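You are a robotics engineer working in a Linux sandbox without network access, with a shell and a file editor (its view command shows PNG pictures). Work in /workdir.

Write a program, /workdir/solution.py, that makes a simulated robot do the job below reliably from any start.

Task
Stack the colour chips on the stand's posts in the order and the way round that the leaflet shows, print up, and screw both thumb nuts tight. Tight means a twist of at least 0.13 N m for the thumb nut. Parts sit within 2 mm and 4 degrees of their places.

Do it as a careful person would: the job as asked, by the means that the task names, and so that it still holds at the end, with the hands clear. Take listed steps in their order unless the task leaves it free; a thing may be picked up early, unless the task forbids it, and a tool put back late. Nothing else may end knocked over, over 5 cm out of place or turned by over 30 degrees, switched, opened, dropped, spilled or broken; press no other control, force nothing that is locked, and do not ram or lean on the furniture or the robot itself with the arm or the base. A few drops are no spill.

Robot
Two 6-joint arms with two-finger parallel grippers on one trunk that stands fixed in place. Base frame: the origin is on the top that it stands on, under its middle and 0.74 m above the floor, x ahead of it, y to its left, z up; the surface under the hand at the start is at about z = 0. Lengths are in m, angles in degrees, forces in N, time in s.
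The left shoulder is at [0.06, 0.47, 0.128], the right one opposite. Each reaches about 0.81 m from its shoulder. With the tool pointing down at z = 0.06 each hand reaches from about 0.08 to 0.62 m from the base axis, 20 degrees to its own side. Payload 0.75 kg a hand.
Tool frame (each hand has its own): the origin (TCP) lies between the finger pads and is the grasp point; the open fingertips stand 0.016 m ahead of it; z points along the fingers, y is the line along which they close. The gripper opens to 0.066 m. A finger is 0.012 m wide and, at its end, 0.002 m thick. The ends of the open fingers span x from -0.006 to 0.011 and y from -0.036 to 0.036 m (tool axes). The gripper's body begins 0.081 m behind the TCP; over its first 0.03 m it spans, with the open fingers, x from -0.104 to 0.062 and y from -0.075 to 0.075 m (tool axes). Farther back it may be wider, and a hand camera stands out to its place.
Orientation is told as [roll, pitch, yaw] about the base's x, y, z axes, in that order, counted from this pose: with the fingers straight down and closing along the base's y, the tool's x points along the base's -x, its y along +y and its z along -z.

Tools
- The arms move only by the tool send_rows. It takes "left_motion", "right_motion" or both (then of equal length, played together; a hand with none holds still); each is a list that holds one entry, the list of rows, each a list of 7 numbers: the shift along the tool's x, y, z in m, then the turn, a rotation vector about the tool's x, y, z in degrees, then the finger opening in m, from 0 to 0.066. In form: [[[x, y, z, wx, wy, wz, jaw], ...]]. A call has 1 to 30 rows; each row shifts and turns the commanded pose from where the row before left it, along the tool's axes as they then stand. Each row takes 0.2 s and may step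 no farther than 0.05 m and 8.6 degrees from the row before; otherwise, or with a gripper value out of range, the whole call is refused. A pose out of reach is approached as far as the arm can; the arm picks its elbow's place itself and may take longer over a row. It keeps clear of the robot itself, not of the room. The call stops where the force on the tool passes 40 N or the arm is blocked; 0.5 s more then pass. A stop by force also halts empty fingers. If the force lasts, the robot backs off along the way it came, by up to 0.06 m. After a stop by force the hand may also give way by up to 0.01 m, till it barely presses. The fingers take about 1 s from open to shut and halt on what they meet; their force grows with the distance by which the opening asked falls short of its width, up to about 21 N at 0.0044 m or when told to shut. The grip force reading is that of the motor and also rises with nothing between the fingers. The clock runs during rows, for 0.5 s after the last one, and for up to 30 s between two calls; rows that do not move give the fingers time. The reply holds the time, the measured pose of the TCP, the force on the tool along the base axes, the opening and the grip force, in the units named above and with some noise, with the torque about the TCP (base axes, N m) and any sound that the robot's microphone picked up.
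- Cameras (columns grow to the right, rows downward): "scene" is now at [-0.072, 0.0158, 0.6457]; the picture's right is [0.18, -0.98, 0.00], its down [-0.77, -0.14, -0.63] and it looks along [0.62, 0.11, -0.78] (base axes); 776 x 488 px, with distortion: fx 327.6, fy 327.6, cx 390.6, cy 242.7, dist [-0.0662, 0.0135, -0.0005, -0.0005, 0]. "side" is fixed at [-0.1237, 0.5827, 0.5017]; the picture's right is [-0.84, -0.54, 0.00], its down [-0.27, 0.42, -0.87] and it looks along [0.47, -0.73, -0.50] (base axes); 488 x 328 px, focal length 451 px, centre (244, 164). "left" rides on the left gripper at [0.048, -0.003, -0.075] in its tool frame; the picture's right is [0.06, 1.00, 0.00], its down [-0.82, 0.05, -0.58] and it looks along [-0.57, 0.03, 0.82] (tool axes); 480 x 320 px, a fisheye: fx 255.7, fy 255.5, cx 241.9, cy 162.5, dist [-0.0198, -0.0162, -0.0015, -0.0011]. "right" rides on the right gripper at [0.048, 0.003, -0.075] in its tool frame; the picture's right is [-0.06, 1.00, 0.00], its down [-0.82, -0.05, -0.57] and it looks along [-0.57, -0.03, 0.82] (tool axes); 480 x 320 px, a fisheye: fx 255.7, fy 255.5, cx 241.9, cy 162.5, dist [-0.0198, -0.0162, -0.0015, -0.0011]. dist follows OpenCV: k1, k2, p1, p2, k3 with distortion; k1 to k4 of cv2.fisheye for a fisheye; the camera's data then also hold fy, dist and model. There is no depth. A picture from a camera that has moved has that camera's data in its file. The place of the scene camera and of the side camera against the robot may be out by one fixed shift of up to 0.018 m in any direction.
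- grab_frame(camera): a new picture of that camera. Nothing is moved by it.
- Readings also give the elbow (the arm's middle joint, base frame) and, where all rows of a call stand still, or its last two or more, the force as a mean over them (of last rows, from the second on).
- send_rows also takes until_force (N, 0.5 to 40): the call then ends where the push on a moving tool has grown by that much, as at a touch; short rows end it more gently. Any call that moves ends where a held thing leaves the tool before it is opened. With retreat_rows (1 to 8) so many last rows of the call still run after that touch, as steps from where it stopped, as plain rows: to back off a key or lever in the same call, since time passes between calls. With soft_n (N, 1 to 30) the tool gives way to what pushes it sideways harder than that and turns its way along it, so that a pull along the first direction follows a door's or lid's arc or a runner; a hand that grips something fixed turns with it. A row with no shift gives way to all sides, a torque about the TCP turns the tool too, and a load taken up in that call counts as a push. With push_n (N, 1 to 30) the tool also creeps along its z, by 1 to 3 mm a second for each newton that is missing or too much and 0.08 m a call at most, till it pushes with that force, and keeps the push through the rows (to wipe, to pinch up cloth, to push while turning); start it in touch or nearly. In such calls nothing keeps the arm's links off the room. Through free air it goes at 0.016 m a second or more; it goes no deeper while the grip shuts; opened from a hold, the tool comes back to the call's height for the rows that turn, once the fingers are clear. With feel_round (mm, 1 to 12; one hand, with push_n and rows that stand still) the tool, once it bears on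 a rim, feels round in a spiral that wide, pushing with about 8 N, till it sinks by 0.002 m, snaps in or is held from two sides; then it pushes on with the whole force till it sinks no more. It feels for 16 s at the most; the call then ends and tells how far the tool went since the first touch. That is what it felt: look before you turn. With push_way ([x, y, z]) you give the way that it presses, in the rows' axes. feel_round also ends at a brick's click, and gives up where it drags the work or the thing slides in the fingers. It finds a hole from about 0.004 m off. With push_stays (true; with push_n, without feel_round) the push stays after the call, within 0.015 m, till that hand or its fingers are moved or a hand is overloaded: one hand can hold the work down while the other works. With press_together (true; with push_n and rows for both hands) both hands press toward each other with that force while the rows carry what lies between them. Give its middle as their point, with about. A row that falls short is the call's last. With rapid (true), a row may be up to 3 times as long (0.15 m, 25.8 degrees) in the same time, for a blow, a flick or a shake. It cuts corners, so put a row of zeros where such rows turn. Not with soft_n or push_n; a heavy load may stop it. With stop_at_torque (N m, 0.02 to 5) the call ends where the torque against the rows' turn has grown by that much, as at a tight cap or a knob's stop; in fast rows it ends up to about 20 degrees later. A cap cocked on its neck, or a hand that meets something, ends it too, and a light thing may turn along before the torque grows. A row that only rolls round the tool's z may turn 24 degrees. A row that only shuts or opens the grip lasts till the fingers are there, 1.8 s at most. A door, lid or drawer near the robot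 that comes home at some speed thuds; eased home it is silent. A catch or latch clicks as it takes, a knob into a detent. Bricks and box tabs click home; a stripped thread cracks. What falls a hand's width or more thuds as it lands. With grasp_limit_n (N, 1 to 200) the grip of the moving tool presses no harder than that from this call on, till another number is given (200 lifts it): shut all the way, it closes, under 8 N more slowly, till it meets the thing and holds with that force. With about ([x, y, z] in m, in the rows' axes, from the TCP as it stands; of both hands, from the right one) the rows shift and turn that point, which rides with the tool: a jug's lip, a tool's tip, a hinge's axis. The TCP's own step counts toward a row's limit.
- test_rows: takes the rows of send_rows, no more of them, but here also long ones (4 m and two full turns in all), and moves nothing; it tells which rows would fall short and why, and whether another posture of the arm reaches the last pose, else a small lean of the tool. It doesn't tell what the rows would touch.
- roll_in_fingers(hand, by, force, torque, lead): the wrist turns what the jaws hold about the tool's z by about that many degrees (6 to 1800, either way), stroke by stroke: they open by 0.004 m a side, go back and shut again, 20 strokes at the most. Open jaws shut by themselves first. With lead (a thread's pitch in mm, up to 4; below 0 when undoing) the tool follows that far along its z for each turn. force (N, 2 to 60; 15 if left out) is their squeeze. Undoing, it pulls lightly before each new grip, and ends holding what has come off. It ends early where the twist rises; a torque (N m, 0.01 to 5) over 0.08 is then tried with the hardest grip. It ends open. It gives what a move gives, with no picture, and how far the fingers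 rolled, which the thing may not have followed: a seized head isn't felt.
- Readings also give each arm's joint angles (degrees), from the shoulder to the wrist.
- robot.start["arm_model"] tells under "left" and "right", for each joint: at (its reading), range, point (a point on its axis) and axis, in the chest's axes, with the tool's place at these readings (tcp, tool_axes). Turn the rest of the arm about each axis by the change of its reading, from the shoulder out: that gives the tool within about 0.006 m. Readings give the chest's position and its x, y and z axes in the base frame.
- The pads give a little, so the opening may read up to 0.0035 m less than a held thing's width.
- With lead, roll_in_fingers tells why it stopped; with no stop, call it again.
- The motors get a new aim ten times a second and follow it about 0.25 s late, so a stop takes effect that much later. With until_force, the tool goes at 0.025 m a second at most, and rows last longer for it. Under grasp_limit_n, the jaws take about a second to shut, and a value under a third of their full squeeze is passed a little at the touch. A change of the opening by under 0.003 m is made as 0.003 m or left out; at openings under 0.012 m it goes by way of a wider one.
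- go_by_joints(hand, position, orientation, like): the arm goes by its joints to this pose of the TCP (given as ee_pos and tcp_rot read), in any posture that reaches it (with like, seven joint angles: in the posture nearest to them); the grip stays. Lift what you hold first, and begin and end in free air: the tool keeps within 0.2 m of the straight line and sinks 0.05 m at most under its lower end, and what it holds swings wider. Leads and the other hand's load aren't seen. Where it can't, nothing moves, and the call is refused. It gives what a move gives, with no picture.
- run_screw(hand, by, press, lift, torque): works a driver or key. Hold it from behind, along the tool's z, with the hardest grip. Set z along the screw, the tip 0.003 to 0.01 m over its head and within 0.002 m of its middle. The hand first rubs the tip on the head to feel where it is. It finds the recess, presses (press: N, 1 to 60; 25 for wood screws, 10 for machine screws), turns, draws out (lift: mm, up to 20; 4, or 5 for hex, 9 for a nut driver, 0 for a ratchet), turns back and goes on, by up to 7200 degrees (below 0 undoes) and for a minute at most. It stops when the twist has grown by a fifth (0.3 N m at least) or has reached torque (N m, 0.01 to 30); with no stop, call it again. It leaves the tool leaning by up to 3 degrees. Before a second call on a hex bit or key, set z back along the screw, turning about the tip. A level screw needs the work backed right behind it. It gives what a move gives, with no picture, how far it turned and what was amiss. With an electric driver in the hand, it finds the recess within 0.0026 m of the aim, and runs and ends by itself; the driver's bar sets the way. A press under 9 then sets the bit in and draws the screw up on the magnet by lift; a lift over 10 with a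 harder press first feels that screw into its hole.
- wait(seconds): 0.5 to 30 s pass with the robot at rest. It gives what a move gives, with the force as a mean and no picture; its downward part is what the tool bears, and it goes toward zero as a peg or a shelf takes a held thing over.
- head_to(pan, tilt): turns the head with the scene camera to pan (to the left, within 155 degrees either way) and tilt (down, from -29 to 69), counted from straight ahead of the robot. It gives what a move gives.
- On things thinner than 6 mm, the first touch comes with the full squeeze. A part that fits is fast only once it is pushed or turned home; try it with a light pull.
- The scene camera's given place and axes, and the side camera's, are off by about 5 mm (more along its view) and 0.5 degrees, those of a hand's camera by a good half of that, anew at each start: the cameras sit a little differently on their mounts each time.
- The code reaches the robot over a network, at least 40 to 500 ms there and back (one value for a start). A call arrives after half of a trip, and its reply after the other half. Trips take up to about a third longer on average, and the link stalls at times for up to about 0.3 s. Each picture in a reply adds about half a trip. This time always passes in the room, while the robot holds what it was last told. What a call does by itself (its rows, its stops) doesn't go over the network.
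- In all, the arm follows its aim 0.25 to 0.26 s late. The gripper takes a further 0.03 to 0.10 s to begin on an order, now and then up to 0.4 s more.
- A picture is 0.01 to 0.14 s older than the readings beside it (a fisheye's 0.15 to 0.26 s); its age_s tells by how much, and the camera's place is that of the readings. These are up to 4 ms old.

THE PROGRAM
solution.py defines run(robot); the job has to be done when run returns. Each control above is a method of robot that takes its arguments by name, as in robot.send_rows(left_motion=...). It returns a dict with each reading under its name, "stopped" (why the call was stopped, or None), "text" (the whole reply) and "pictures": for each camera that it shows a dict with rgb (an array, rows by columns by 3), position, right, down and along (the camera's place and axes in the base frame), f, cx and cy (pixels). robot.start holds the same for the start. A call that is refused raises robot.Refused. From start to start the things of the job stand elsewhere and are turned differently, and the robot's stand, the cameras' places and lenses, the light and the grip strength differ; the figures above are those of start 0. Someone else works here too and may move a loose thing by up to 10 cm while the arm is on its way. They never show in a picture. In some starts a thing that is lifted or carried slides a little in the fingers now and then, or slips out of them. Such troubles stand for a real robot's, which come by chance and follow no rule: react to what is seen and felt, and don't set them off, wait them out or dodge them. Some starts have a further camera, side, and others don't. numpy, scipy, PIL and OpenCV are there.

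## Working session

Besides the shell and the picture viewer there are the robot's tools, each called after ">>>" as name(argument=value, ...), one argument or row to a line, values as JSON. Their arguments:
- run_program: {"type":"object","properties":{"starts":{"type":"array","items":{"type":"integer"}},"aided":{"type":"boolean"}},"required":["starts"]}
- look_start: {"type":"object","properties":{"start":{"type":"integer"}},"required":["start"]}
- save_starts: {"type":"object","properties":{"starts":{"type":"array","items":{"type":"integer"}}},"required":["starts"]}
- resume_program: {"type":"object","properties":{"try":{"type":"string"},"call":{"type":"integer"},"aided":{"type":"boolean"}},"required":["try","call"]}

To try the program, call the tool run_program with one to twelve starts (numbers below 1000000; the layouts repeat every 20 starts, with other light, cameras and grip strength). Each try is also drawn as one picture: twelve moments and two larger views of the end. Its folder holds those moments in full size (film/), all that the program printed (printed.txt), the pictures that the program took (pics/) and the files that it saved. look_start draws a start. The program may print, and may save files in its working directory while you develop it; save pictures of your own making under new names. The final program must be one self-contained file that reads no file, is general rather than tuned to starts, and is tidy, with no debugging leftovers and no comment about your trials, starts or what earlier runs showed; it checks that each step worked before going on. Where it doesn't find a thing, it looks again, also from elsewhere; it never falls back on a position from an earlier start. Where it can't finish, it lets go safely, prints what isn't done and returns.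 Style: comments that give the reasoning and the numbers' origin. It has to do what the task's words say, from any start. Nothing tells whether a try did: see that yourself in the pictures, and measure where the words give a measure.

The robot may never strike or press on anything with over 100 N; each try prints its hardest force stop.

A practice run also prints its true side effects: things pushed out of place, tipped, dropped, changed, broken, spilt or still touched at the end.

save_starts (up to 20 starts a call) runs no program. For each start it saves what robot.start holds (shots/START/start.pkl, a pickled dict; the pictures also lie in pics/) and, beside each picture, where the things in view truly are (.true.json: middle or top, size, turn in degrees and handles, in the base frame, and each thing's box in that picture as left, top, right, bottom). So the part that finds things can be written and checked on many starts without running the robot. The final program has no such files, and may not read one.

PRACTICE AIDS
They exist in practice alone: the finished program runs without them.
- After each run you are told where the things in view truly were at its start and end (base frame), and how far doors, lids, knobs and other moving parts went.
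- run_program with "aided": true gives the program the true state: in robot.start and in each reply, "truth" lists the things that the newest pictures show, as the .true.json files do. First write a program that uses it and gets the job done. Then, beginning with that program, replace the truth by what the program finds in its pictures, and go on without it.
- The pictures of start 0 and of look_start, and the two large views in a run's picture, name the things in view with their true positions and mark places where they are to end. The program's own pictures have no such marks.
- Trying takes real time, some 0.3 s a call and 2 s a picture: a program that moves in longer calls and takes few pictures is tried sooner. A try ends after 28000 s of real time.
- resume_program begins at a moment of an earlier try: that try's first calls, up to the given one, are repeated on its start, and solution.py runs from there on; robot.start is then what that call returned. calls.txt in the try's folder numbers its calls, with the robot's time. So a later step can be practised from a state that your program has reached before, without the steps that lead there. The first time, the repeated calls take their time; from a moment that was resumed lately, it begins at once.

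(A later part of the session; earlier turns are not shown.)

View /workdir/v/sc0.png

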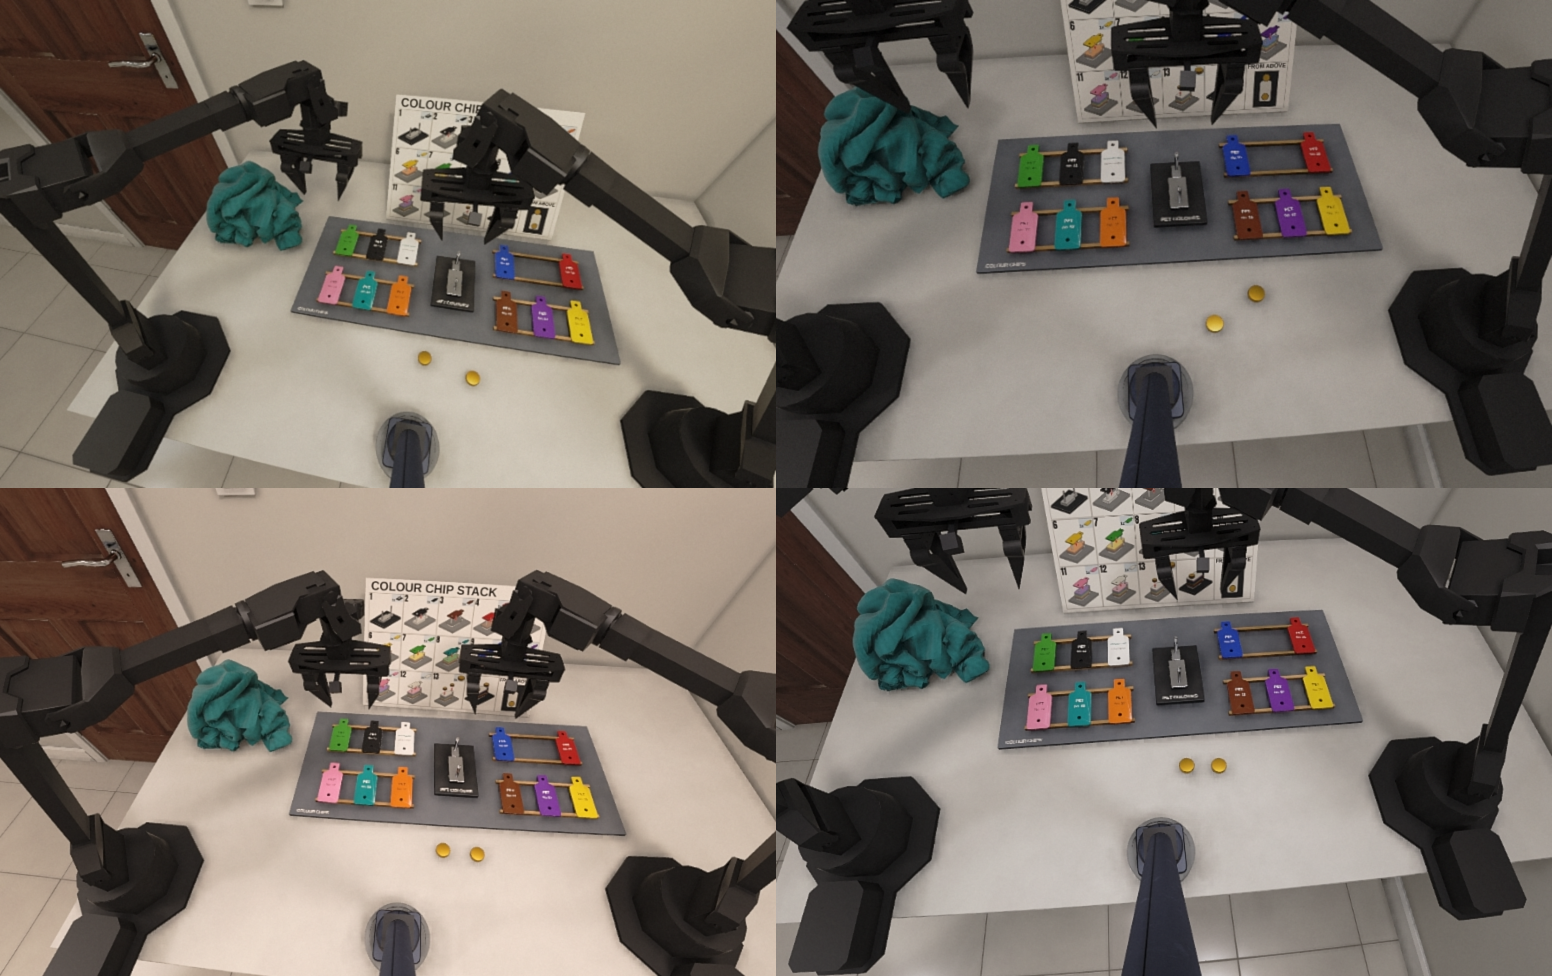

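View /workdir/v/sc4.png

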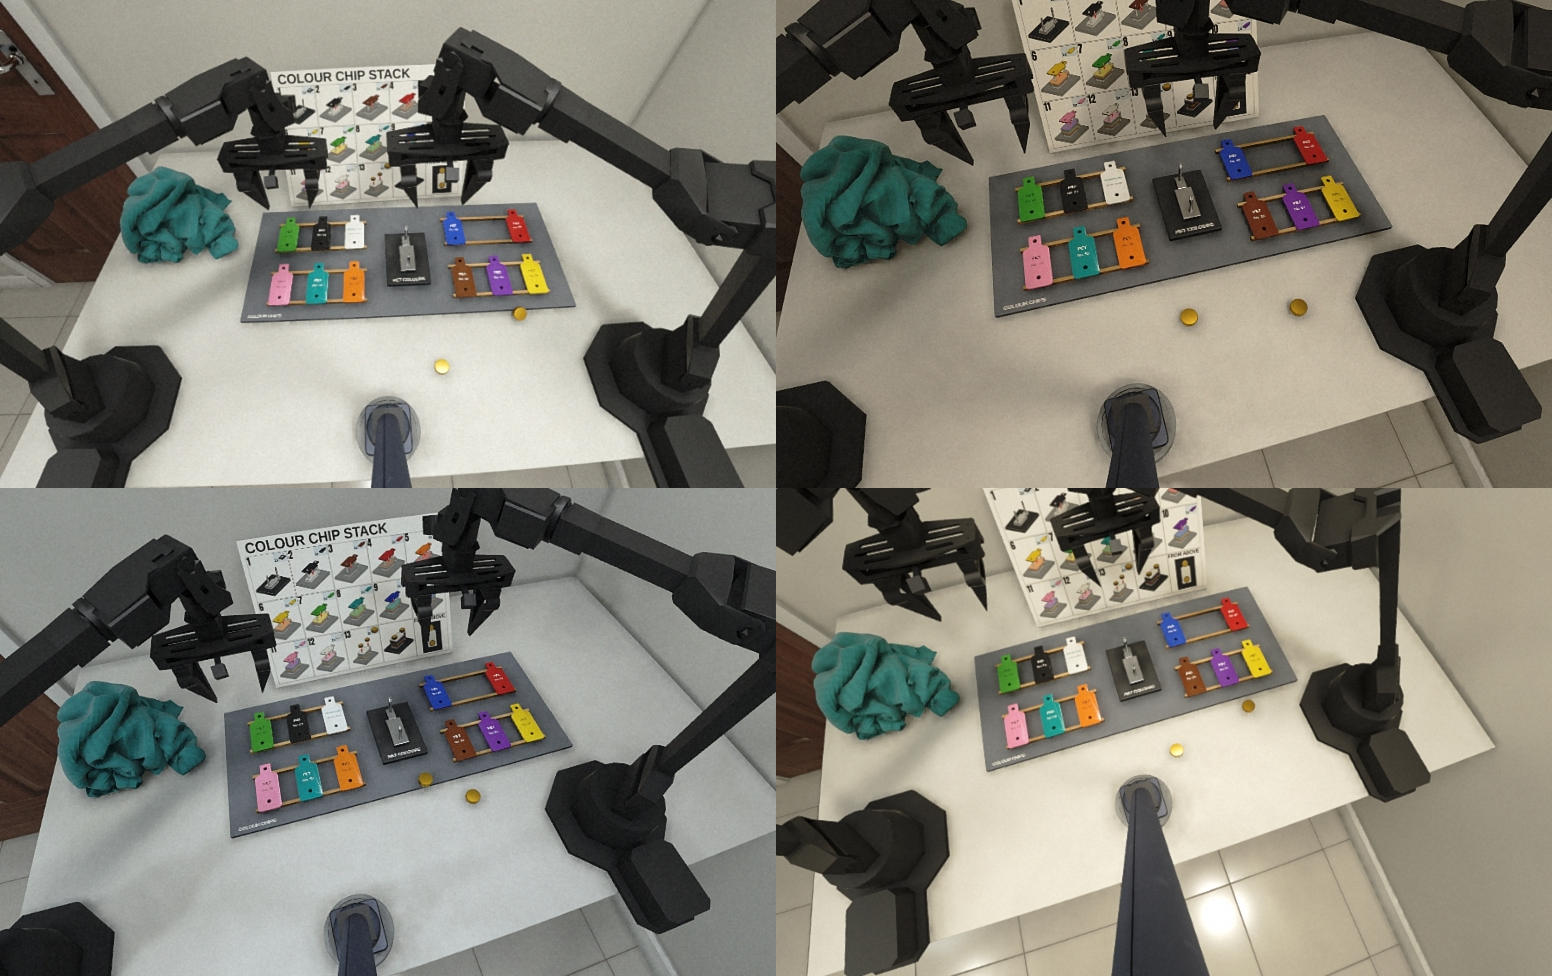

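View /workdir/v/sc8.png

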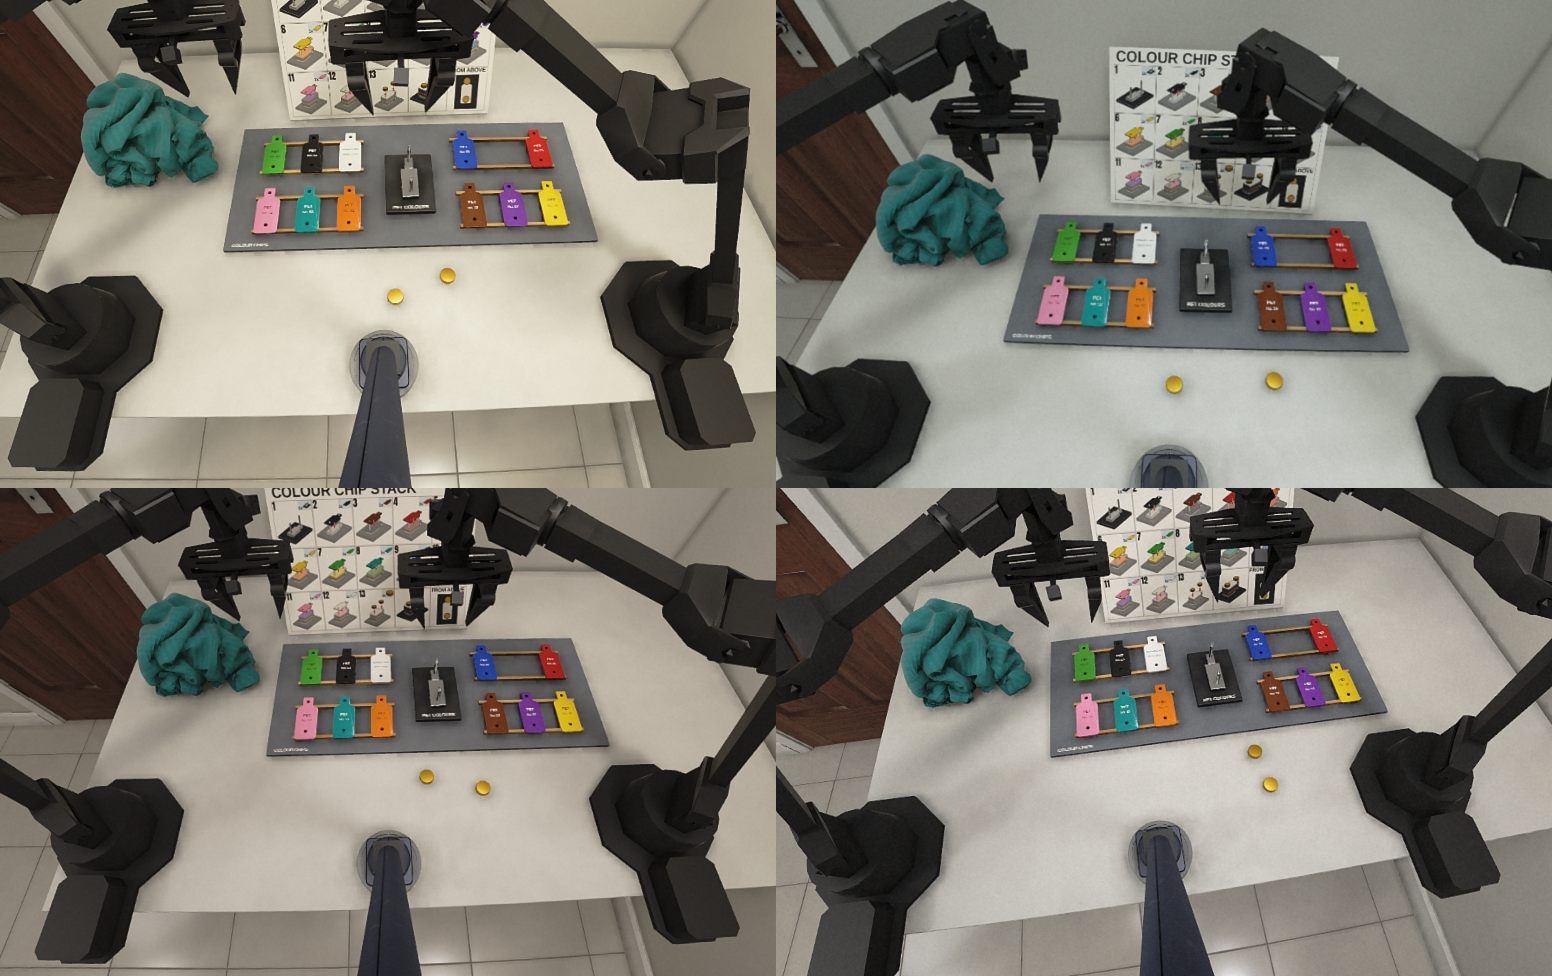

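View /workdir/v/sc12.png

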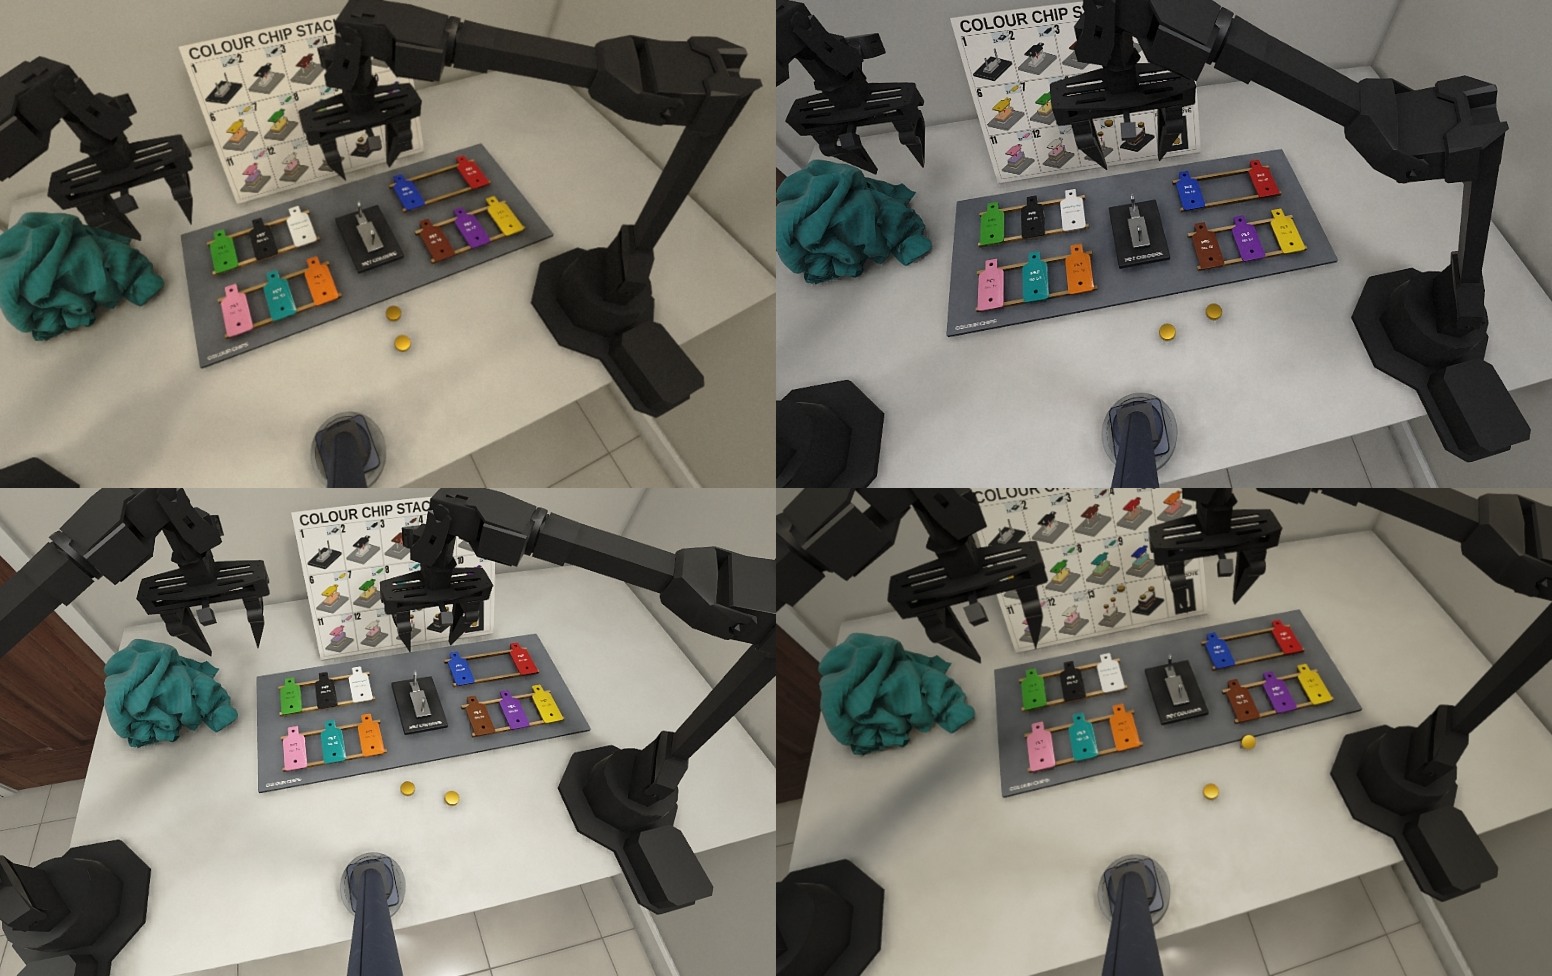

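View /workdir/v/sc16.png

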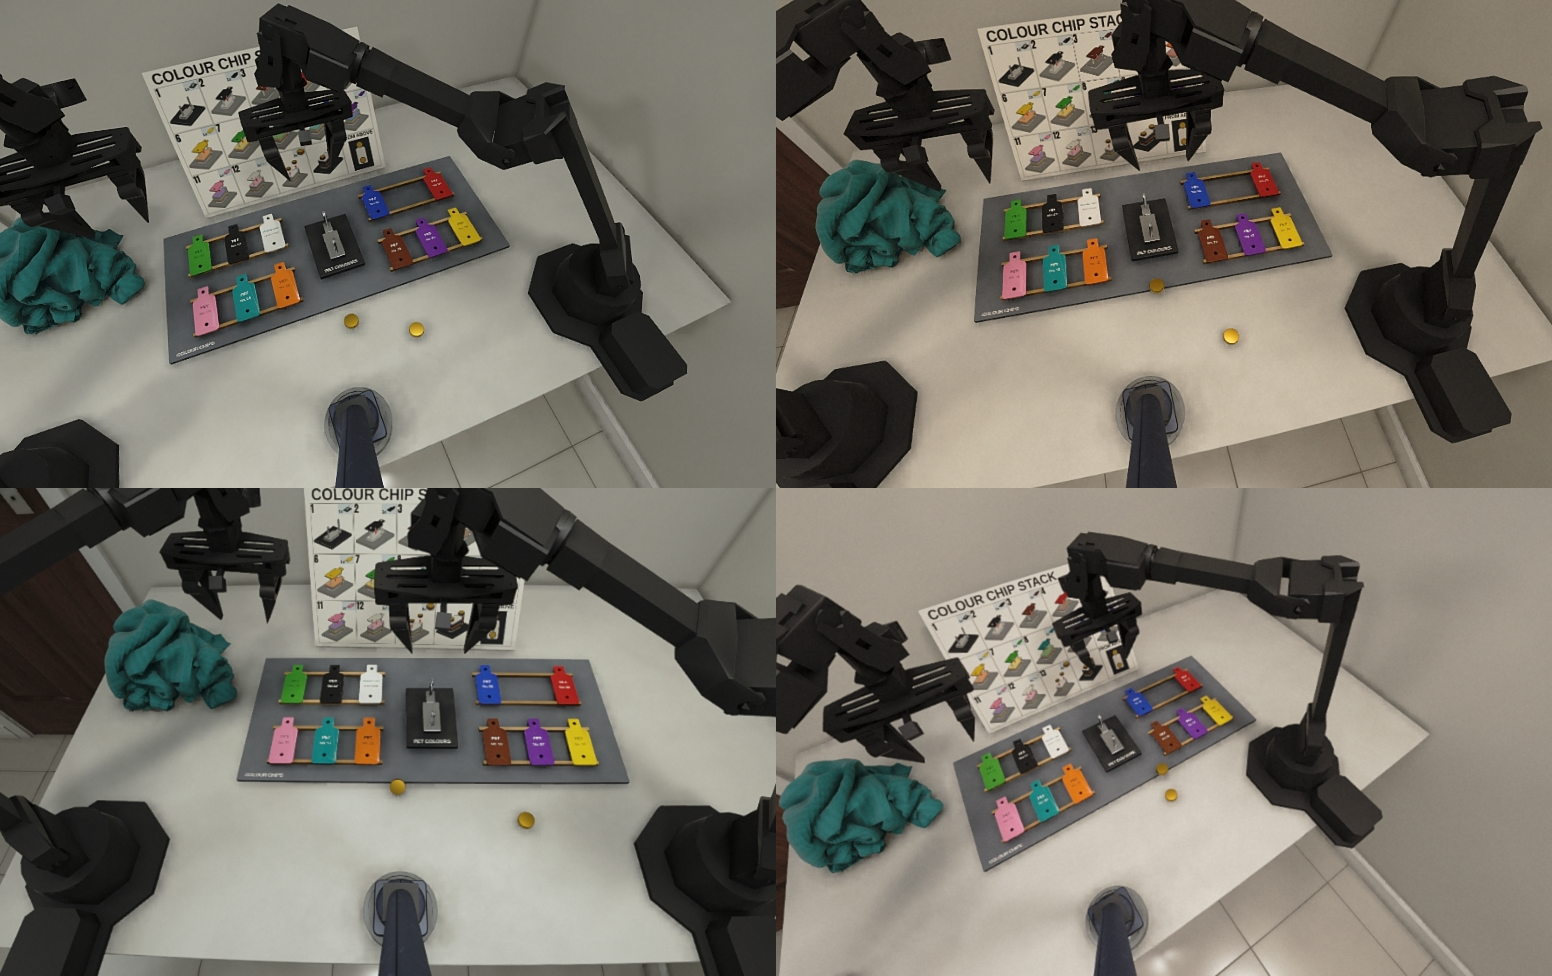

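```bash
cd /workdir; python3 -c "
import json,pickle
for i in range(20):
    T={}
    for c in ['scene','left','right','side']:
        try: t=json.load(open(f'shots/{i}/pics/000_{c}.true.json'))['things']
        except: continue
        for x in t: T[(x['name'],tuple(x['centre']))]=x
    s=pickle.load(open(f'shots/{i}/start.pkl','rb'))
    print(i,list(s['pictures']),s['left_ee_pos'],s['right_ee_pos'],s['pictures']['scene']['position'],s['head pan, tilt'])
    print('   ',' | '.join(f\"{x['name'].replace(' chip','')} {x['centre'][0]} {x['centre'][1]} {x.get('yaw')}\"+(f\" tilt{x.get('tilt')}\" if x.get('tilt') else '')+(f\" {x.get('size')} {x.get('foot_top_z')}\" if 'stand' in x['name'] or 'board' in x['name']  else '') for x in T.values()))
"
```

```text
0 ['scene', 'right', 'left', 'side'] [0.358, 0.2144, 0.2226] [0.2855, -0.0442, 0.2413] [-0.072   0.0158  0.6457] [10.2, 51.2]
    black 0.408 0.131 -90.0 | brown 0.28 -0.167 -90.0 | red 0.408 -0.315 -90.0 | orange 0.28 0.057 -90.0 | yellow 0.28 -0.315 -90.0 | green 0.408 0.205 -90.0 | teal 0.28 0.131 -90.0 | blue 0.408 -0.167 -90.0 | purple 0.28 -0.241 -90.0 | pink 0.28 0.205 -90.0 | cover 0.408 0.057 -90.0 | thumb nut 0.156 -0.011 -42.0 | thumb nut 0.133 -0.103 -28.0 | chip stand 0.332 -0.055 -90.0 [0.09, 0.13, 0.066] [0.008, 0.074] | kit board 0.345 -0.055 -90.0 [0.67, 0.28, 0.016] [0.0, 0.016] | teal t-shirt 0.447 0.468 None
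1 ['scene', 'right', 'left', 'side'] [0.2772, 0.2208, 0.3071] [0.2849, -0.0475, 0.2522] [-0.0856 -0.0046  0.6303] [-3.5, 62.0]
    black 0.408 0.131 -90.0 | brown 0.28 -0.167 -90.0 | red 0.408 -0.315 -90.0 | orange 0.28 0.057 -90.0 | yellow 0.28 -0.315 -90.0 | green 0.408 0.205 -90.0 | teal 0.28 0.131 -90.0 | blue 0.408 -0.167 -90.0 | purple 0.28 -0.241 -90.0 | pink 0.28 0.205 -90.0 | cover 0.408 0.057 -90.0 | thumb nut 0.097 -0.093 -140.0 | thumb nut 0.141 -0.163 -13.0 | chip stand 0.332 -0.055 -90.0 [0.09, 0.13, 0.066] [0.008, 0.074] | kit board 0.345 -0.055 -90.0 [0.67, 0.28, 0.016] [0.0, 0.016] | colour leaflet 0.618 -0.081 -89.0
2 ['scene', 'right', 'left', 'side'] [0.3311, 0.121, 0.2219] [0.3237, -0.1392, 0.2221] [-0.0699  0.0062  0.6469] [3.9, 50.4]
    black 0.408 0.081 -90.0 | brown 0.28 -0.217 -90.0 | red 0.408 -0.365 -90.0 | orange 0.28 0.007 -90.0 | yellow 0.28 -0.365 -90.0 | green 0.408 0.155 -90.0 | teal 0.28 0.081 -90.0 | blue 0.408 -0.217 -90.0 | purple 0.28 -0.291 -90.0 | pink 0.28 0.155 -90.0 | cover 0.408 0.007 -90.0 | thumb nut 0.154 -0.076 104.0 | thumb nut 0.15 -0.14 59.0 | chip stand 0.332 -0.105 -90.0 [0.09, 0.13, 0.066] [0.008, 0.074] | kit board 0.345 -0.105 -90.0 [0.67, 0.28, 0.016] [0.0, 0.016] | colour leaflet 0.609 -0.094 -92.0
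3 ['scene', 'right', 'left', 'side'] [0.2996, 0.1882, 0.297] [0.3417, -0.0865, 0.2209] [-0.0873 -0.006   0.629 ] [-4.7, 63.0]
    black 0.408 0.131 -90.0 | brown 0.28 -0.167 -90.0 | red 0.408 -0.315 -90.0 | orange 0.28 0.057 -90.0 | yellow 0.28 -0.315 -90.0 | green 0.408 0.205 -90.0 | teal 0.28 0.131 -90.0 | blue 0.408 -0.167 -90.0 | purple 0.28 -0.241 -90.0 | pink 0.28 0.205 -90.0 | cover 0.408 0.057 -90.0 | thumb nut 0.144 -0.054 -68.0 | thumb nut 0.14 -0.109 -94.0 | chip stand 0.332 -0.055 -90.0 [0.09, 0.13, 0.066] [0.008, 0.074] | kit board 0.345 -0.055 -90.0 [0.67, 0.28, 0.016] [0.0, 0.016] | colour leaflet 0.618 -0.034 -90.0
4 ['scene', 'right', 'left', 'side'] [0.3208, 0.146, 0.2223] [0.2755, -0.0852, 0.2653] [-0.0742 -0.0043  0.6417] [-2.9, 53.9]
    black 0.408 0.131 -90.0 | brown 0.28 -0.167 -90.0 | red 0.408 -0.315 -90.0 | orange 0.28 0.057 -90.0 | yellow 0.28 -0.315 -90.0 | green 0.408 0.205 -90.0 | teal 0.28 0.131 -90.0 | blue 0.408 -0.167 -90.0 | purple 0.28 -0.241 -90.0 | pink 0.28 0.205 -90.0 | cover 0.408 0.057 -90.0 | thumb nut 0.101 -0.1 -142.0 | thumb nut 0.195 -0.267 -107.0 tilt34 | chip stand 0.332 -0.055 -90.0 [0.09, 0.13, 0.066] [0.008, 0.074] | kit board 0.345 -0.055 -90.0 [0.67, 0.28, 0.016] [0.0, 0.016] | colour leaflet 0.605 0.007 -88.0
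5 ['scene', 'right', 'left', 'side'] [0.3374, 0.1009, 0.2211] [0.3192, -0.1497, 0.2223] [-0.0838 -0.0194  0.6339] [-14.2, 59.2]
    black 0.408 0.031 -90.0 | brown 0.28 -0.267 -90.0 | red 0.408 -0.415 -90.0 | orange 0.28 -0.043 -90.0 | yellow 0.28 -0.415 -90.0 | green 0.408 0.105 -90.0 | teal 0.28 0.031 -90.0 | blue 0.408 -0.267 -90.0 | purple 0.28 -0.341 -90.0 | pink 0.28 0.105 -90.0 | cover 0.408 -0.043 -90.0 | thumb nut 0.107 -0.272 -32.0 | thumb nut 0.133 -0.106 28.0 | chip stand 0.332 -0.155 -90.0 [0.09, 0.13, 0.066] [0.008, 0.074] | kit board 0.345 -0.155 -90.0 [0.67, 0.28, 0.016] [0.0, 0.016] | colour leaflet 0.611 -0.148 -91.0
6 ['scene', 'right', 'left', 'side'] [0.3399, 0.0931, 0.2214] [0.3408, -0.2415, 0.2541] [-0.0794 -0.0244  0.6397] [-16.9, 55.2]
    black 0.408 0.031 -90.0 | brown 0.28 -0.267 -90.0 | red 0.408 -0.415 -90.0 | orange 0.28 -0.043 -90.0 | yellow 0.28 -0.415 -90.0 | green 0.408 0.105 -90.0 | teal 0.28 0.031 -90.0 | blue 0.408 -0.267 -90.0 | purple 0.28 -0.341 -90.0 | pink 0.28 0.105 -90.0 | cover 0.408 -0.043 -90.0 | thumb nut 0.16 -0.249 -60.0 | thumb nut 0.213 -0.176 58.0 | chip stand 0.332 -0.155 -90.0 [0.09, 0.13, 0.066] [0.008, 0.074] | kit board 0.345 -0.155 -90.0 [0.67, 0.28, 0.016] [0.0, 0.016] | colour leaflet 0.621 -0.146 -90.0
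7 ['scene', 'right', 'left', 'side'] [0.3076, 0.1737, 0.2662] [0.3463, -0.0679, 0.2207] [-0.0992 -0.0192  0.6221] [-17.5, 68.8]
    black 0.358 0.131 -90.0 | brown 0.23 -0.167 -90.0 | red 0.358 -0.315 -90.0 | orange 0.23 0.057 -90.0 | yellow 0.23 -0.315 -90.0 | green 0.358 0.205 -90.0 | teal 0.23 0.131 -90.0 | blue 0.358 -0.167 -90.0 | purple 0.23 -0.241 -90.0 | pink 0.23 0.205 -90.0 | cover 0.358 0.057 -90.0 | thumb nut 0.083 -0.089 -55.0 | thumb nut 0.129 -0.261 -28.0 | chip stand 0.282 -0.055 -90.0 [0.09, 0.13, 0.066] [0.008, 0.074] | kit board 0.295 -0.055 -90.0 [0.67, 0.28, 0.016] [0.0, 0.016] | colour leaflet 0.561 -0.085 -91.0
8 ['scene', 'right', 'left', 'side'] [0.3468, 0.2326, 0.2509] [0.287, -0.0349, 0.2641] [-0.0883 -0.0019  0.628 ] [-1.5, 63.7]
    black 0.408 0.131 -90.0 | brown 0.28 -0.167 -90.0 | red 0.408 -0.315 -90.0 | orange 0.28 0.057 -90.0 | yellow 0.28 -0.315 -90.0 | green 0.408 0.205 -90.0 | teal 0.28 0.131 -90.0 | blue 0.408 -0.167 -90.0 | purple 0.28 -0.241 -90.0 | pink 0.28 0.205 -90.0 | cover 0.408 0.057 -90.0 | thumb nut 0.112 -0.021 48.0 | thumb nut 0.146 -0.11 -44.0 | chip stand 0.332 -0.055 -90.0 [0.09, 0.13, 0.066] [0.008, 0.074] | kit board 0.345 -0.055 -90.0 [0.67, 0.28, 0.016] [0.0, 0.016] | teal t-shirt 0.447 0.468 None
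9 ['scene', 'right', 'left', 'side'] [0.3522, 0.2252, 0.2484] [0.3413, -0.0872, 0.2207] [-0.0722  0.0027  0.6439] [1.8, 52.4]
    black 0.408 0.131 -90.0 | brown 0.28 -0.167 -90.0 | red 0.408 -0.315 -90.0 | orange 0.28 0.057 -90.0 | yellow 0.28 -0.315 -90.0 | green 0.408 0.205 -90.0 | teal 0.28 0.131 -90.0 | blue 0.408 -0.167 -90.0 | purple 0.28 -0.241 -90.0 | pink 0.28 0.205 -90.0 | cover 0.408 0.057 -90.0 | thumb nut 0.142 -0.004 116.0 | thumb nut 0.152 -0.158 -43.0 | chip stand 0.332 -0.055 -90.0 [0.09, 0.13, 0.066] [0.008, 0.074] | kit board 0.345 -0.055 -90.0 [0.67, 0.28, 0.016] [0.0, 0.016] | colour leaflet 0.609 -0.078 -93.0
10 ['scene', 'right', 'left', 'side'] [0.3647, 0.2029, 0.2223] [0.3361, -0.105, 0.2217] [-0.0845 -0.0028  0.6312] [-2.1, 61.3]
    black 0.408 0.081 -90.0 | brown 0.28 -0.217 -90.0 | red 0.408 -0.365 -90.0 | orange 0.28 0.007 -90.0 | yellow 0.28 -0.365 -90.0 | green 0.408 0.155 -90.0 | teal 0.28 0.081 -90.0 | blue 0.408 -0.217 -90.0 | purple 0.28 -0.291 -90.0 | pink 0.28 0.155 -90.0 | cover 0.408 0.007 -90.0 | thumb nut 0.152 -0.073 -115.0 | thumb nut 0.127 -0.173 63.0 | chip stand 0.332 -0.105 -90.0 [0.09, 0.13, 0.066] [0.008, 0.074] | kit board 0.345 -0.105 -90.0 [0.67, 0.28, 0.016] [0.0, 0.016] | teal t-shirt 0.447 0.418 None
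11 ['scene', 'right', 'left', 'side'] [0.34, 0.0934, 0.2211] [0.314, -0.1611, 0.2568] [-0.088  -0.0114  0.6289] [-8.9, 63.0]
    black 0.408 0.031 -90.0 | brown 0.28 -0.267 -90.0 | red 0.408 -0.415 -90.0 | orange 0.28 -0.043 -90.0 | yellow 0.28 -0.415 -90.0 | green 0.408 0.105 -90.0 | teal 0.28 0.031 -90.0 | blue 0.408 -0.267 -90.0 | purple 0.28 -0.341 -90.0 | pink 0.28 0.105 -90.0 | cover 0.408 -0.043 -90.0 | thumb nut 0.159 -0.198 160.0 | thumb nut 0.092 -0.21 21.0 | chip stand 0.332 -0.155 -90.0 [0.09, 0.13, 0.066] [0.008, 0.074] | kit board 0.345 -0.155 -90.0 [0.67, 0.28, 0.016] [0.0, 0.016] | colour leaflet 0.614 -0.156 -91.0
12 ['scene', 'right', 'left', 'side'] [0.3264, 0.1317, 0.2219] [0.3146, -0.1584, 0.2215] [-0.0816 -0.0316  0.64  ] [-22.0, 55.0]
    black 0.408 0.031 -90.0 | brown 0.28 -0.267 -90.0 | red 0.408 -0.415 -90.0 | orange 0.28 -0.043 -90.0 | yellow 0.28 -0.415 -90.0 | green 0.408 0.105 -90.0 | teal 0.28 0.031 -90.0 | blue 0.408 -0.267 -90.0 | purple 0.28 -0.341 -90.0 | pink 0.28 0.105 -90.0 | cover 0.408 -0.043 -90.0 | thumb nut 0.12 -0.132 -122.0 | thumb nut 0.174 -0.139 133.0 | chip stand 0.332 -0.155 -90.0 [0.09, 0.13, 0.066] [0.008, 0.074] | kit board 0.345 -0.155 -90.0 [0.67, 0.28, 0.016] [0.0, 0.016] | colour leaflet 0.613 -0.15 -91.0
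13 ['scene', 'right', 'left', 'side'] [0.3869, 0.2745, 0.2225] [0.283, -0.0557, 0.263] [-0.0809 -0.0169  0.6362] [-12.1, 57.6]
    black 0.408 0.131 -90.0 | brown 0.28 -0.167 -90.0 | red 0.408 -0.315 -90.0 | orange 0.28 0.057 -90.0 | yellow 0.28 -0.315 -90.0 | green 0.408 0.205 -90.0 | teal 0.28 0.131 -90.0 | blue 0.408 -0.167 -90.0 | purple 0.28 -0.241 -90.0 | pink 0.28 0.205 -90.0 | cover 0.408 0.057 -90.0 | thumb nut 0.139 -0.067 -119.0 | thumb nut 0.157 -0.148 148.0 | chip stand 0.332 -0.055 -90.0 [0.09, 0.13, 0.066] [0.008, 0.074] | kit board 0.345 -0.055 -90.0 [0.67, 0.28, 0.016] [0.0, 0.016] | teal t-shirt 0.447 0.468 None
14 ['scene', 'right', 'left', 'side'] [0.3262, 0.135, 0.2645] [0.3149, -0.1591, 0.2227] [-0.0825 -0.0158  0.6344] [-11.5, 58.9]
    black 0.408 0.031 -90.0 | brown 0.28 -0.267 -90.0 | red 0.408 -0.415 -90.0 | orange 0.28 -0.043 -90.0 | yellow 0.28 -0.415 -90.0 | green 0.408 0.105 -90.0 | teal 0.28 0.031 -90.0 | blue 0.408 -0.267 -90.0 | purple 0.28 -0.341 -90.0 | pink 0.28 0.105 -90.0 | cover 0.408 -0.043 -90.0 | thumb nut 0.122 -0.165 72.0 | thumb nut 0.157 -0.091 82.0 | chip stand 0.332 -0.155 -90.0 [0.09, 0.13, 0.066] [0.008, 0.074] | kit board 0.345 -0.155 -90.0 [0.67, 0.28, 0.016] [0.0, 0.016] | colour leaflet 0.602 -0.176 -90.0
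15 ['scene', 'right', 'left', 'side'] [0.2763, 0.0831, 0.2721] [0.2988, -0.188, 0.259] [-0.0858 -0.0211  0.6327] [-15.8, 60.2]
    black 0.408 0.031 -90.0 | brown 0.28 -0.267 -90.0 | red 0.408 -0.415 -90.0 | orange 0.28 -0.043 -90.0 | yellow 0.28 -0.415 -90.0 | green 0.408 0.105 -90.0 | teal 0.28 0.031 -90.0 | blue 0.408 -0.267 -90.0 | purple 0.28 -0.341 -90.0 | pink 0.28 0.105 -90.0 | cover 0.408 -0.043 -90.0 | thumb nut 0.123 -0.156 179.0 | thumb nut 0.195 -0.249 17.0 tilt35 | chip stand 0.332 -0.155 -90.0 [0.09, 0.13, 0.066] [0.008, 0.074] | kit board 0.345 -0.155 -90.0 [0.67, 0.28, 0.016] [0.0, 0.016] | colour leaflet 0.619 -0.074 -89.0
16 ['scene', 'right', 'left', 'side'] [0.2875, 0.2063, 0.2858] [0.3505, -0.0442, 0.2209] [-0.083  -0.0298  0.638 ] [-21.1, 56.3]
    black 0.408 0.131 -90.0 | brown 0.28 -0.167 -90.0 | red 0.408 -0.315 -90.0 | orange 0.28 0.057 -90.0 | yellow 0.28 -0.315 -90.0 | green 0.408 0.205 -90.0 | teal 0.28 0.131 -90.0 | blue 0.408 -0.167 -90.0 | purple 0.28 -0.241 -90.0 | pink 0.28 0.205 -90.0 | cover 0.408 0.057 -90.0 | thumb nut 0.111 -0.142 -131.0 | thumb nut 0.167 -0.04 -46.0 | chip stand 0.332 -0.055 -90.0 [0.09, 0.13, 0.066] [0.008, 0.074] | kit board 0.345 -0.055 -90.0 [0.67, 0.28, 0.016] [0.0, 0.016] | colour leaflet 0.604 -0.022 -90.0
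17 ['scene', 'right', 'left', 'side'] [0.2969, 0.1921, 0.2662] [0.2787, -0.0736, 0.2624] [-0.0816 -0.0153  0.6352] [-11.0, 58.3]
    black 0.408 0.131 -90.0 | brown 0.28 -0.167 -90.0 | red 0.408 -0.315 -90.0 | orange 0.28 0.057 -90.0 | yellow 0.28 -0.315 -90.0 | green 0.408 0.205 -90.0 | teal 0.28 0.131 -90.0 | blue 0.408 -0.167 -90.0 | purple 0.28 -0.241 -90.0 | pink 0.28 0.205 -90.0 | cover 0.408 0.057 -90.0 | thumb nut 0.206 -0.047 -61.0 | thumb nut 0.093 -0.152 111.0 | chip stand 0.332 -0.055 -90.0 [0.09, 0.13, 0.066] [0.008, 0.074] | kit board 0.345 -0.055 -90.0 [0.67, 0.28, 0.016] [0.0, 0.016] | colour leaflet 0.618 -0.01 -90.0
18 ['scene', 'right', 'left', 'side'] [0.3539, 0.2217, 0.2431] [0.2838, -0.051, 0.2553] [-0.0792  0.0018  0.6362] [1.3, 57.7]
    black 0.408 0.131 -90.0 | brown 0.28 -0.167 -90.0 | red 0.408 -0.315 -90.0 | orange 0.28 0.057 -90.0 | yellow 0.28 -0.315 -90.0 | green 0.408 0.205 -90.0 | teal 0.28 0.131 -90.0 | blue 0.408 -0.167 -90.0 | purple 0.28 -0.241 -90.0 | pink 0.28 0.205 -90.0 | cover 0.408 0.057 -90.0 | thumb nut 0.195 0.005 27.0 tilt34 | thumb nut 0.138 -0.199 43.0 | chip stand 0.332 -0.055 -90.0 [0.09, 0.13, 0.066] [0.008, 0.074] | kit board 0.345 -0.055 -90.0 [0.67, 0.28, 0.016] [0.0, 0.016] | teal t-shirt 0.447 0.468 None
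19 ['scene', 'right', 'left', 'side'] [0.2737, 0.0912, 0.2813] [0.3659, -0.1992, 0.2223] [-0.0876 -0.0463  0.6415] [-32.6, 53.9]
    black 0.408 0.031 -90.0 | brown 0.28 -0.267 -90.0 | red 0.408 -0.415 -90.0 | orange 0.28 -0.043 -90.0 | yellow 0.28 -0.415 -90.0 | green 0.408 0.105 -90.0 | teal 0.28 0.031 -90.0 | blue 0.408 -0.267 -90.0 | purple 0.28 -0.341 -90.0 | pink 0.28 0.105 -90.0 | cover 0.408 -0.043 -90.0 | thumb nut 0.207 -0.216 -109.0 | thumb nut 0.148 -0.201 78.0 | chip stand 0.332 -0.155 -90.0 [0.09, 0.13, 0.066] [0.008, 0.074] | kit board 0.345 -0.155 -90.0 [0.67, 0.28, 0.016] [0.0, 0.016] | colour leaflet 0.618 -0.125 -90.0
```

```bash
cd /workdir; cat > base.py <<'EOF'
import numpy as np, cv2, pickle, time
from scipy.spatial.transform import Rotation as Rot
R0 = np.diag([-1., 1., -1.])
def rpy2R(rpy): return Rot.from_euler('xyz', rpy, degrees=True).as_matrix() @ R0
def R2rpy(R): return Rot.from_matrix(R @ R0).as_euler('xyz', degrees=True)
class P:
    def __init__(s, robot):
        s.r = robot; s.last = robot.start; s.log=[]
        s.cmd = {h: s.pose(h) for h in ('left','right')}
        s.jaw = {h: 0.066 for h in ('left','right')}
    def pose(s,h): return np.array(s.last[h+'_ee_pos']), rpy2R(s.last[h+'_tcp_rot'])
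    def rows(s,h,p,R,jaw=None,step=0.03,ang=7,n=None):
        p0,Rc = s.cmd[h]
        if jaw is not None: s.jaw[h]=jaw
        rv = Rot.from_matrix(Rc.T@R).as_rotvec()
        if n is None: n = int(max(1,np.ceil(np.linalg.norm(p-p0)/step),np.ceil(np.degrees(np.linalg.norm(rv))/ang)))
        out=[]
        for i in range(n):
            out.append([float(x) for x in list(Rc.T@(p-p0)/n)+list(np.degrees(rv)/n)+[s.jaw[h]]])
            Rc = Rc@Rot.from_rotvec(rv/n).as_matrix()
        s.cmd[h]=(np.array(p,float),R)
        return out
    def go(s,h,p,rpy=(0,0,0),jaw=None,step=0.03,n=None,still=0,**kw):
        rows=s.rows(h,np.array(p,float),rpy2R(rpy),jaw,step,n=n)+[[0,0,0,0,0,0,s.jaw[h]]]*still
        s.last=s.r.send_rows(**{h+'_motion':[rows]},**kw)
        L=s.last
        print(h,'cmd',np.round(p,4),rpy,'got',L[h+'_ee_pos'],L[h+'_tcp_rot'],'F',L[h+'_ft_force'],'op',L[h+'_opening'],L[h+'_finger_force'],'t',L['time_s'],L['stopped'],list(L.get('pictures',{})))
        return s.last
    def snap(s,c,tag=''):
        r=s.r.grab_frame(camera=c)
        s.log.append(dict(tag=tag,cam=c,r=r,last={k:v for k,v in s.last.items() if k!='pictures'},cmd=dict(s.cmd)))
        return r
    def save(s): pickle.dump(s.log,open('log.pkl','wb'))
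EOF
cat base.py > solution.py; cat >> solution.py <<'EOF'
def run(robot):
    p=P(robot)
    r=p.go('left',[0.25,0.36,0.25]); print(r['text']); print(list(r))
    p.go('right',[0.25,-0.40,0.25])
    robot.head_to(pan=-5,tilt=40)
    r=p.snap('scene'); print(r['text']); print(list(r))
    robot.head_to(pan=-8,tilt=58)
    p.snap('scene')
    for y in (-0.12,0.0):
        for z in (0.2,0.1):
            p.go('right',[0.50,y,z],(0,-35,0)); p.snap('right')
    p.go('right',[0.45,-0.055,0.16],(0,-10,0))
    for z in (0.18,0.14,0.11):
        p.go('right',[0.34,-0.055,z]); p.snap('right')
    p.go('right',[0.29,-0.055,0.11]); p.snap('right')
    p.go('right',[0.34,-0.075,0.11],(0,0,80)); p.snap('right')
    p.go('right',[0.34,-0.11,0.08],(0,-25,90)); p.snap('right')
    p.go('right',[0.28,-0.167,0.12],(0,0,0)); p.snap('right')
    p.go('right',[0.28,-0.167,0.06],(0,0,0)); p.snap('right'); p.snap('side')
    p.go('right',[0.28,-0.167,0.12],(0,0,0),jaw=0.04); p.snap('right')
    p.go('right',[0.28,-0.167,0.12],(0,0,0),jaw=0.0); p.snap('right')
    p.go('right',[0.15,-0.103,0.12],(0,0,0),jaw=0.066); p.snap('right')
    p.go('right',[0.135,-0.103,0.06],(0,0,0)); p.snap('right'); p.snap('scene')
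    p.save()
EOF
```

```text
(no output)
```

>>> run_program(
  starts=[0],
  aided=true,
)

```text
start 0: the program ran to its end; ended at 45 s after 41 calls; force stops 0; side effects: none; picture: runs/002_start0/film.png
truly, at the start (base frame, m): black chip middle [0.408, 0.131, 0.018], turned -90.0 degrees; brown chip middle [0.28, -0.167, 0.018], turned -90.0 degrees; red chip middle [0.408, -0.315, 0.018], turned -90.0 degrees; orange chip middle [0.28, 0.057, 0.018], turned -90.0 degrees; yellow chip middle [0.28, -0.315, 0.018], turned -90.0 degrees; green chip middle [0.408, 0.205, 0.018], turned -90.0 degrees; teal chip middle [0.28, 0.131, 0.018], turned -90.0 degrees; blue chip middle [0.408, -0.167, 0.018], turned -90.0 degrees; purple chip middle [0.28, -0.241, 0.018], turned -90.0 degrees; pink chip middle [0.28, 0.205, 0.018], turned -90.0 degrees; cover chip middle [0.408, 0.057, 0.018], turned -90.0 degrees; thumb nut middle [0.156, -0.011, 0.007], turned -42.0 degrees; thumb nut middle [0.133, -0.103, 0.007], turned -28.0 degrees; chip stand middle [0.332, -0.055, 0.041], turned -90.0 degrees; kit board middle [0.345, -0.055, 0.008], turned -90.0 degrees; teal t-shirt middle [0.447, 0.468, 0.044], its own corners (two of the hem, then the upper outer ends) [[0.353, 0.46, 0.004], [0.457, 0.487, 0.002], [0.366, 0.339, 0.012], [0.378, 0.528, 0.001]], the middle of its top edge [0.557, 0.436, 0.004], 12% lying open
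truly, at the end (base frame, m): black chip middle [0.408, 0.131, 0.018], turned -90.0 degrees; brown chip middle [0.28, -0.167, 0.018], turned -90.0 degrees; red chip middle [0.408, -0.315, 0.018], turned -90.0 degrees; orange chip middle [0.28, 0.057, 0.018], turned -90.0 degrees; yellow chip middle [0.28, -0.315, 0.018], turned -90.0 degrees; green chip middle [0.408, 0.205, 0.018], turned -90.0 degrees; teal chip middle [0.28, 0.131, 0.018], turned -90.0 degrees; blue chip middle [0.408, -0.167, 0.018], turned -90.0 degrees; purple chip middle [0.28, -0.241, 0.018], turned -90.0 degrees; pink chip middle [0.28, 0.205, 0.018], turned -90.0 degrees; cover chip middle [0.408, 0.057, 0.018], turned -90.0 degrees; thumb nut middle [0.156, -0.011, 0.007], turned -42.0 degrees; thumb nut middle [0.133, -0.103, 0.007], turned -28.0 degrees; chip stand middle [0.332, -0.055, 0.041], turned -90.0 degrees; kit board middle [0.345, -0.055, 0.008], turned -90.0 degrees; teal t-shirt middle [0.447, 0.468, 0.044], its own corners (two of the hem, then the upper outer ends) [[0.353, 0.46, 0.004], [0.457, 0.487, 0.002], [0.366, 0.339, 0.012], [0.378, 0.528, 0.001]], the middle of its top edge [0.557, 0.436, 0.004], 12% lying open
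 0, 0) got [0.2514, -0.3993, 0.2488] [0.8, 0.0, 0.1] F [6.0, 3.2, 2.7] op 0.0661 0.0 t 5.3 None []
taken
['stopped', 'text', 'taken', 'truth', 'pictures']
right cmd [ 0.5  -0.12  0.2 ] (0, -35, 0) got [0.4971, -0.1233, 0.1988] [0.3, -34.2, -0.3] F [-8.9, -10.1, -3.8] op 0.0661 0.0 t 12.4 None []
right cmd [ 0.5  -0.12  0.1 ] (0, -35, 0) got [0.4996, -0.1198, 0.1073] [1.0, -35.0, -0.9] F [1.7, 1.3, 5.1] op 0.0661 0.0 t 14.3 None []
right cmd [0.5 0.  0.2] (0, -35, 0) got [0.4997, -0.0127, 0.1951] [0.7, -35.1, -0.6] F [-3.7, -6.5, -0.5] op 0.0661 0.0 t 16.6 None []
right cmd [0.5 0.  0.1] (0, -35, 0) got [0.4982, -0.0133, 0.0871] [-0.4, -34.2, 0.0] F [0.4, 1.7, 0.7] op 0.0661 0.1 t 18.6 None []
right cmd [ 0.45  -0.055  0.16 ] (0, -10, 0) got [0.449, -0.068, 0.1343] [-1.1, -8.9, 0.0] F [-0.7, 0.5, -5.4] op 0.0661 0.1 t 20.5 None []
right cmd [ 0.34  -0.055  0.18 ] (0, 0, 0) got [0.3418, -0.0648, 0.1633] [-0.3, 0.1, 0.1] F [9.9, 13.4, 2.6] op 0.0661 0.0 t 22.1 None []
right cmd [ 0.34  -0.055  0.14 ] (0, 0, 0) got [0.34, -0.0662, 0.1301] [-0.1, 0.2, 0.1] F [6.0, 8.0, 2.8] op 0.0661 0.1 t 23.5 None []
right cmd [ 0.34  -0.055  0.11 ] (0, 0, 0) got [0.34, -0.0664, 0.1078] [0.6, -0.3, 0.1] F [2.4, 1.3, 4.1] op 0.0661 0.1 t 25.0 None []
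right cmd [ 0.29  -0.055  0.11 ] (0, 0, 0) got [0.2894, -0.0673, 0.0953] [-0.7, 0.5, 0.2] F [7.3, 12.1, -0.4] op 0.0661 0.1 t 26.5 None []
right cmd [ 0.34  -0.075  0.11 ] (0, 0, 80) got [0.3386, -0.0884, 0.1024] [0.1, -0.2, 79.8] F [-7.9, -9.6, -2.6] op 0.0661 0.0 t 30.0 None []
right cmd [ 0.34 -0.11  0.08] (0, -25, 90) got [0.3401, -0.1213, 0.0655] [0.7, -24.4, 89.8] F [8.7, 7.8, -2.6] op 0.0661 0.0 t 31.9 None []
right cmd [ 0.28  -0.167  0.12 ] (0, 0, 0) got [0.2784, -0.1823, 0.1045] [-0.5, 0.7, 0.0] F [0.4, -1.1, -5.6] op 0.0661 0.1 t 35.8 None []
right cmd [ 0.28  -0.167  0.06 ] (0, 0, 0) got [0.2813, -0.1776, 0.0568] [0.8, -0.4, -0.1] F [0.5, 1.2, 3.3] op 0.0661 0.1 t 37.4 None []
right cmd [ 0.28  -0.167  0.12 ] (0, 0, 0) got [0.2768, -0.1816, 0.1043] [-0.5, 0.8, -0.1] F [1.2, 0.0, -6.4] op 0.04 0.0 t 39.2 None []
right cmd [ 0.28  -0.167  0.12 ] (0, 0, 0) got [0.2767, -0.1816, 0.1055] [-0.5, 0.8, -0.1] F [-0.3, 0.8, -4.1] op 0.0 16.7 t 40.9 None []
right cmd [ 0.15  -0.103  0.12 ] (0, 0, 0) got [0.1486, -0.1188, 0.1116] [0.4, 0.0, 0.2] F [-2.3, -8.2, -2.4] op 0.0661 0.1 t 43.0 None []
right cmd [ 0.135 -0.103  0.06 ] (0, 0, 0) got [0.1355, -0.1132, 0.0573] [1.1, -0.2, 0.0] F [-0.4, 1.3, 4.1] op 0.0661 0.0 t 44.6 None []
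```

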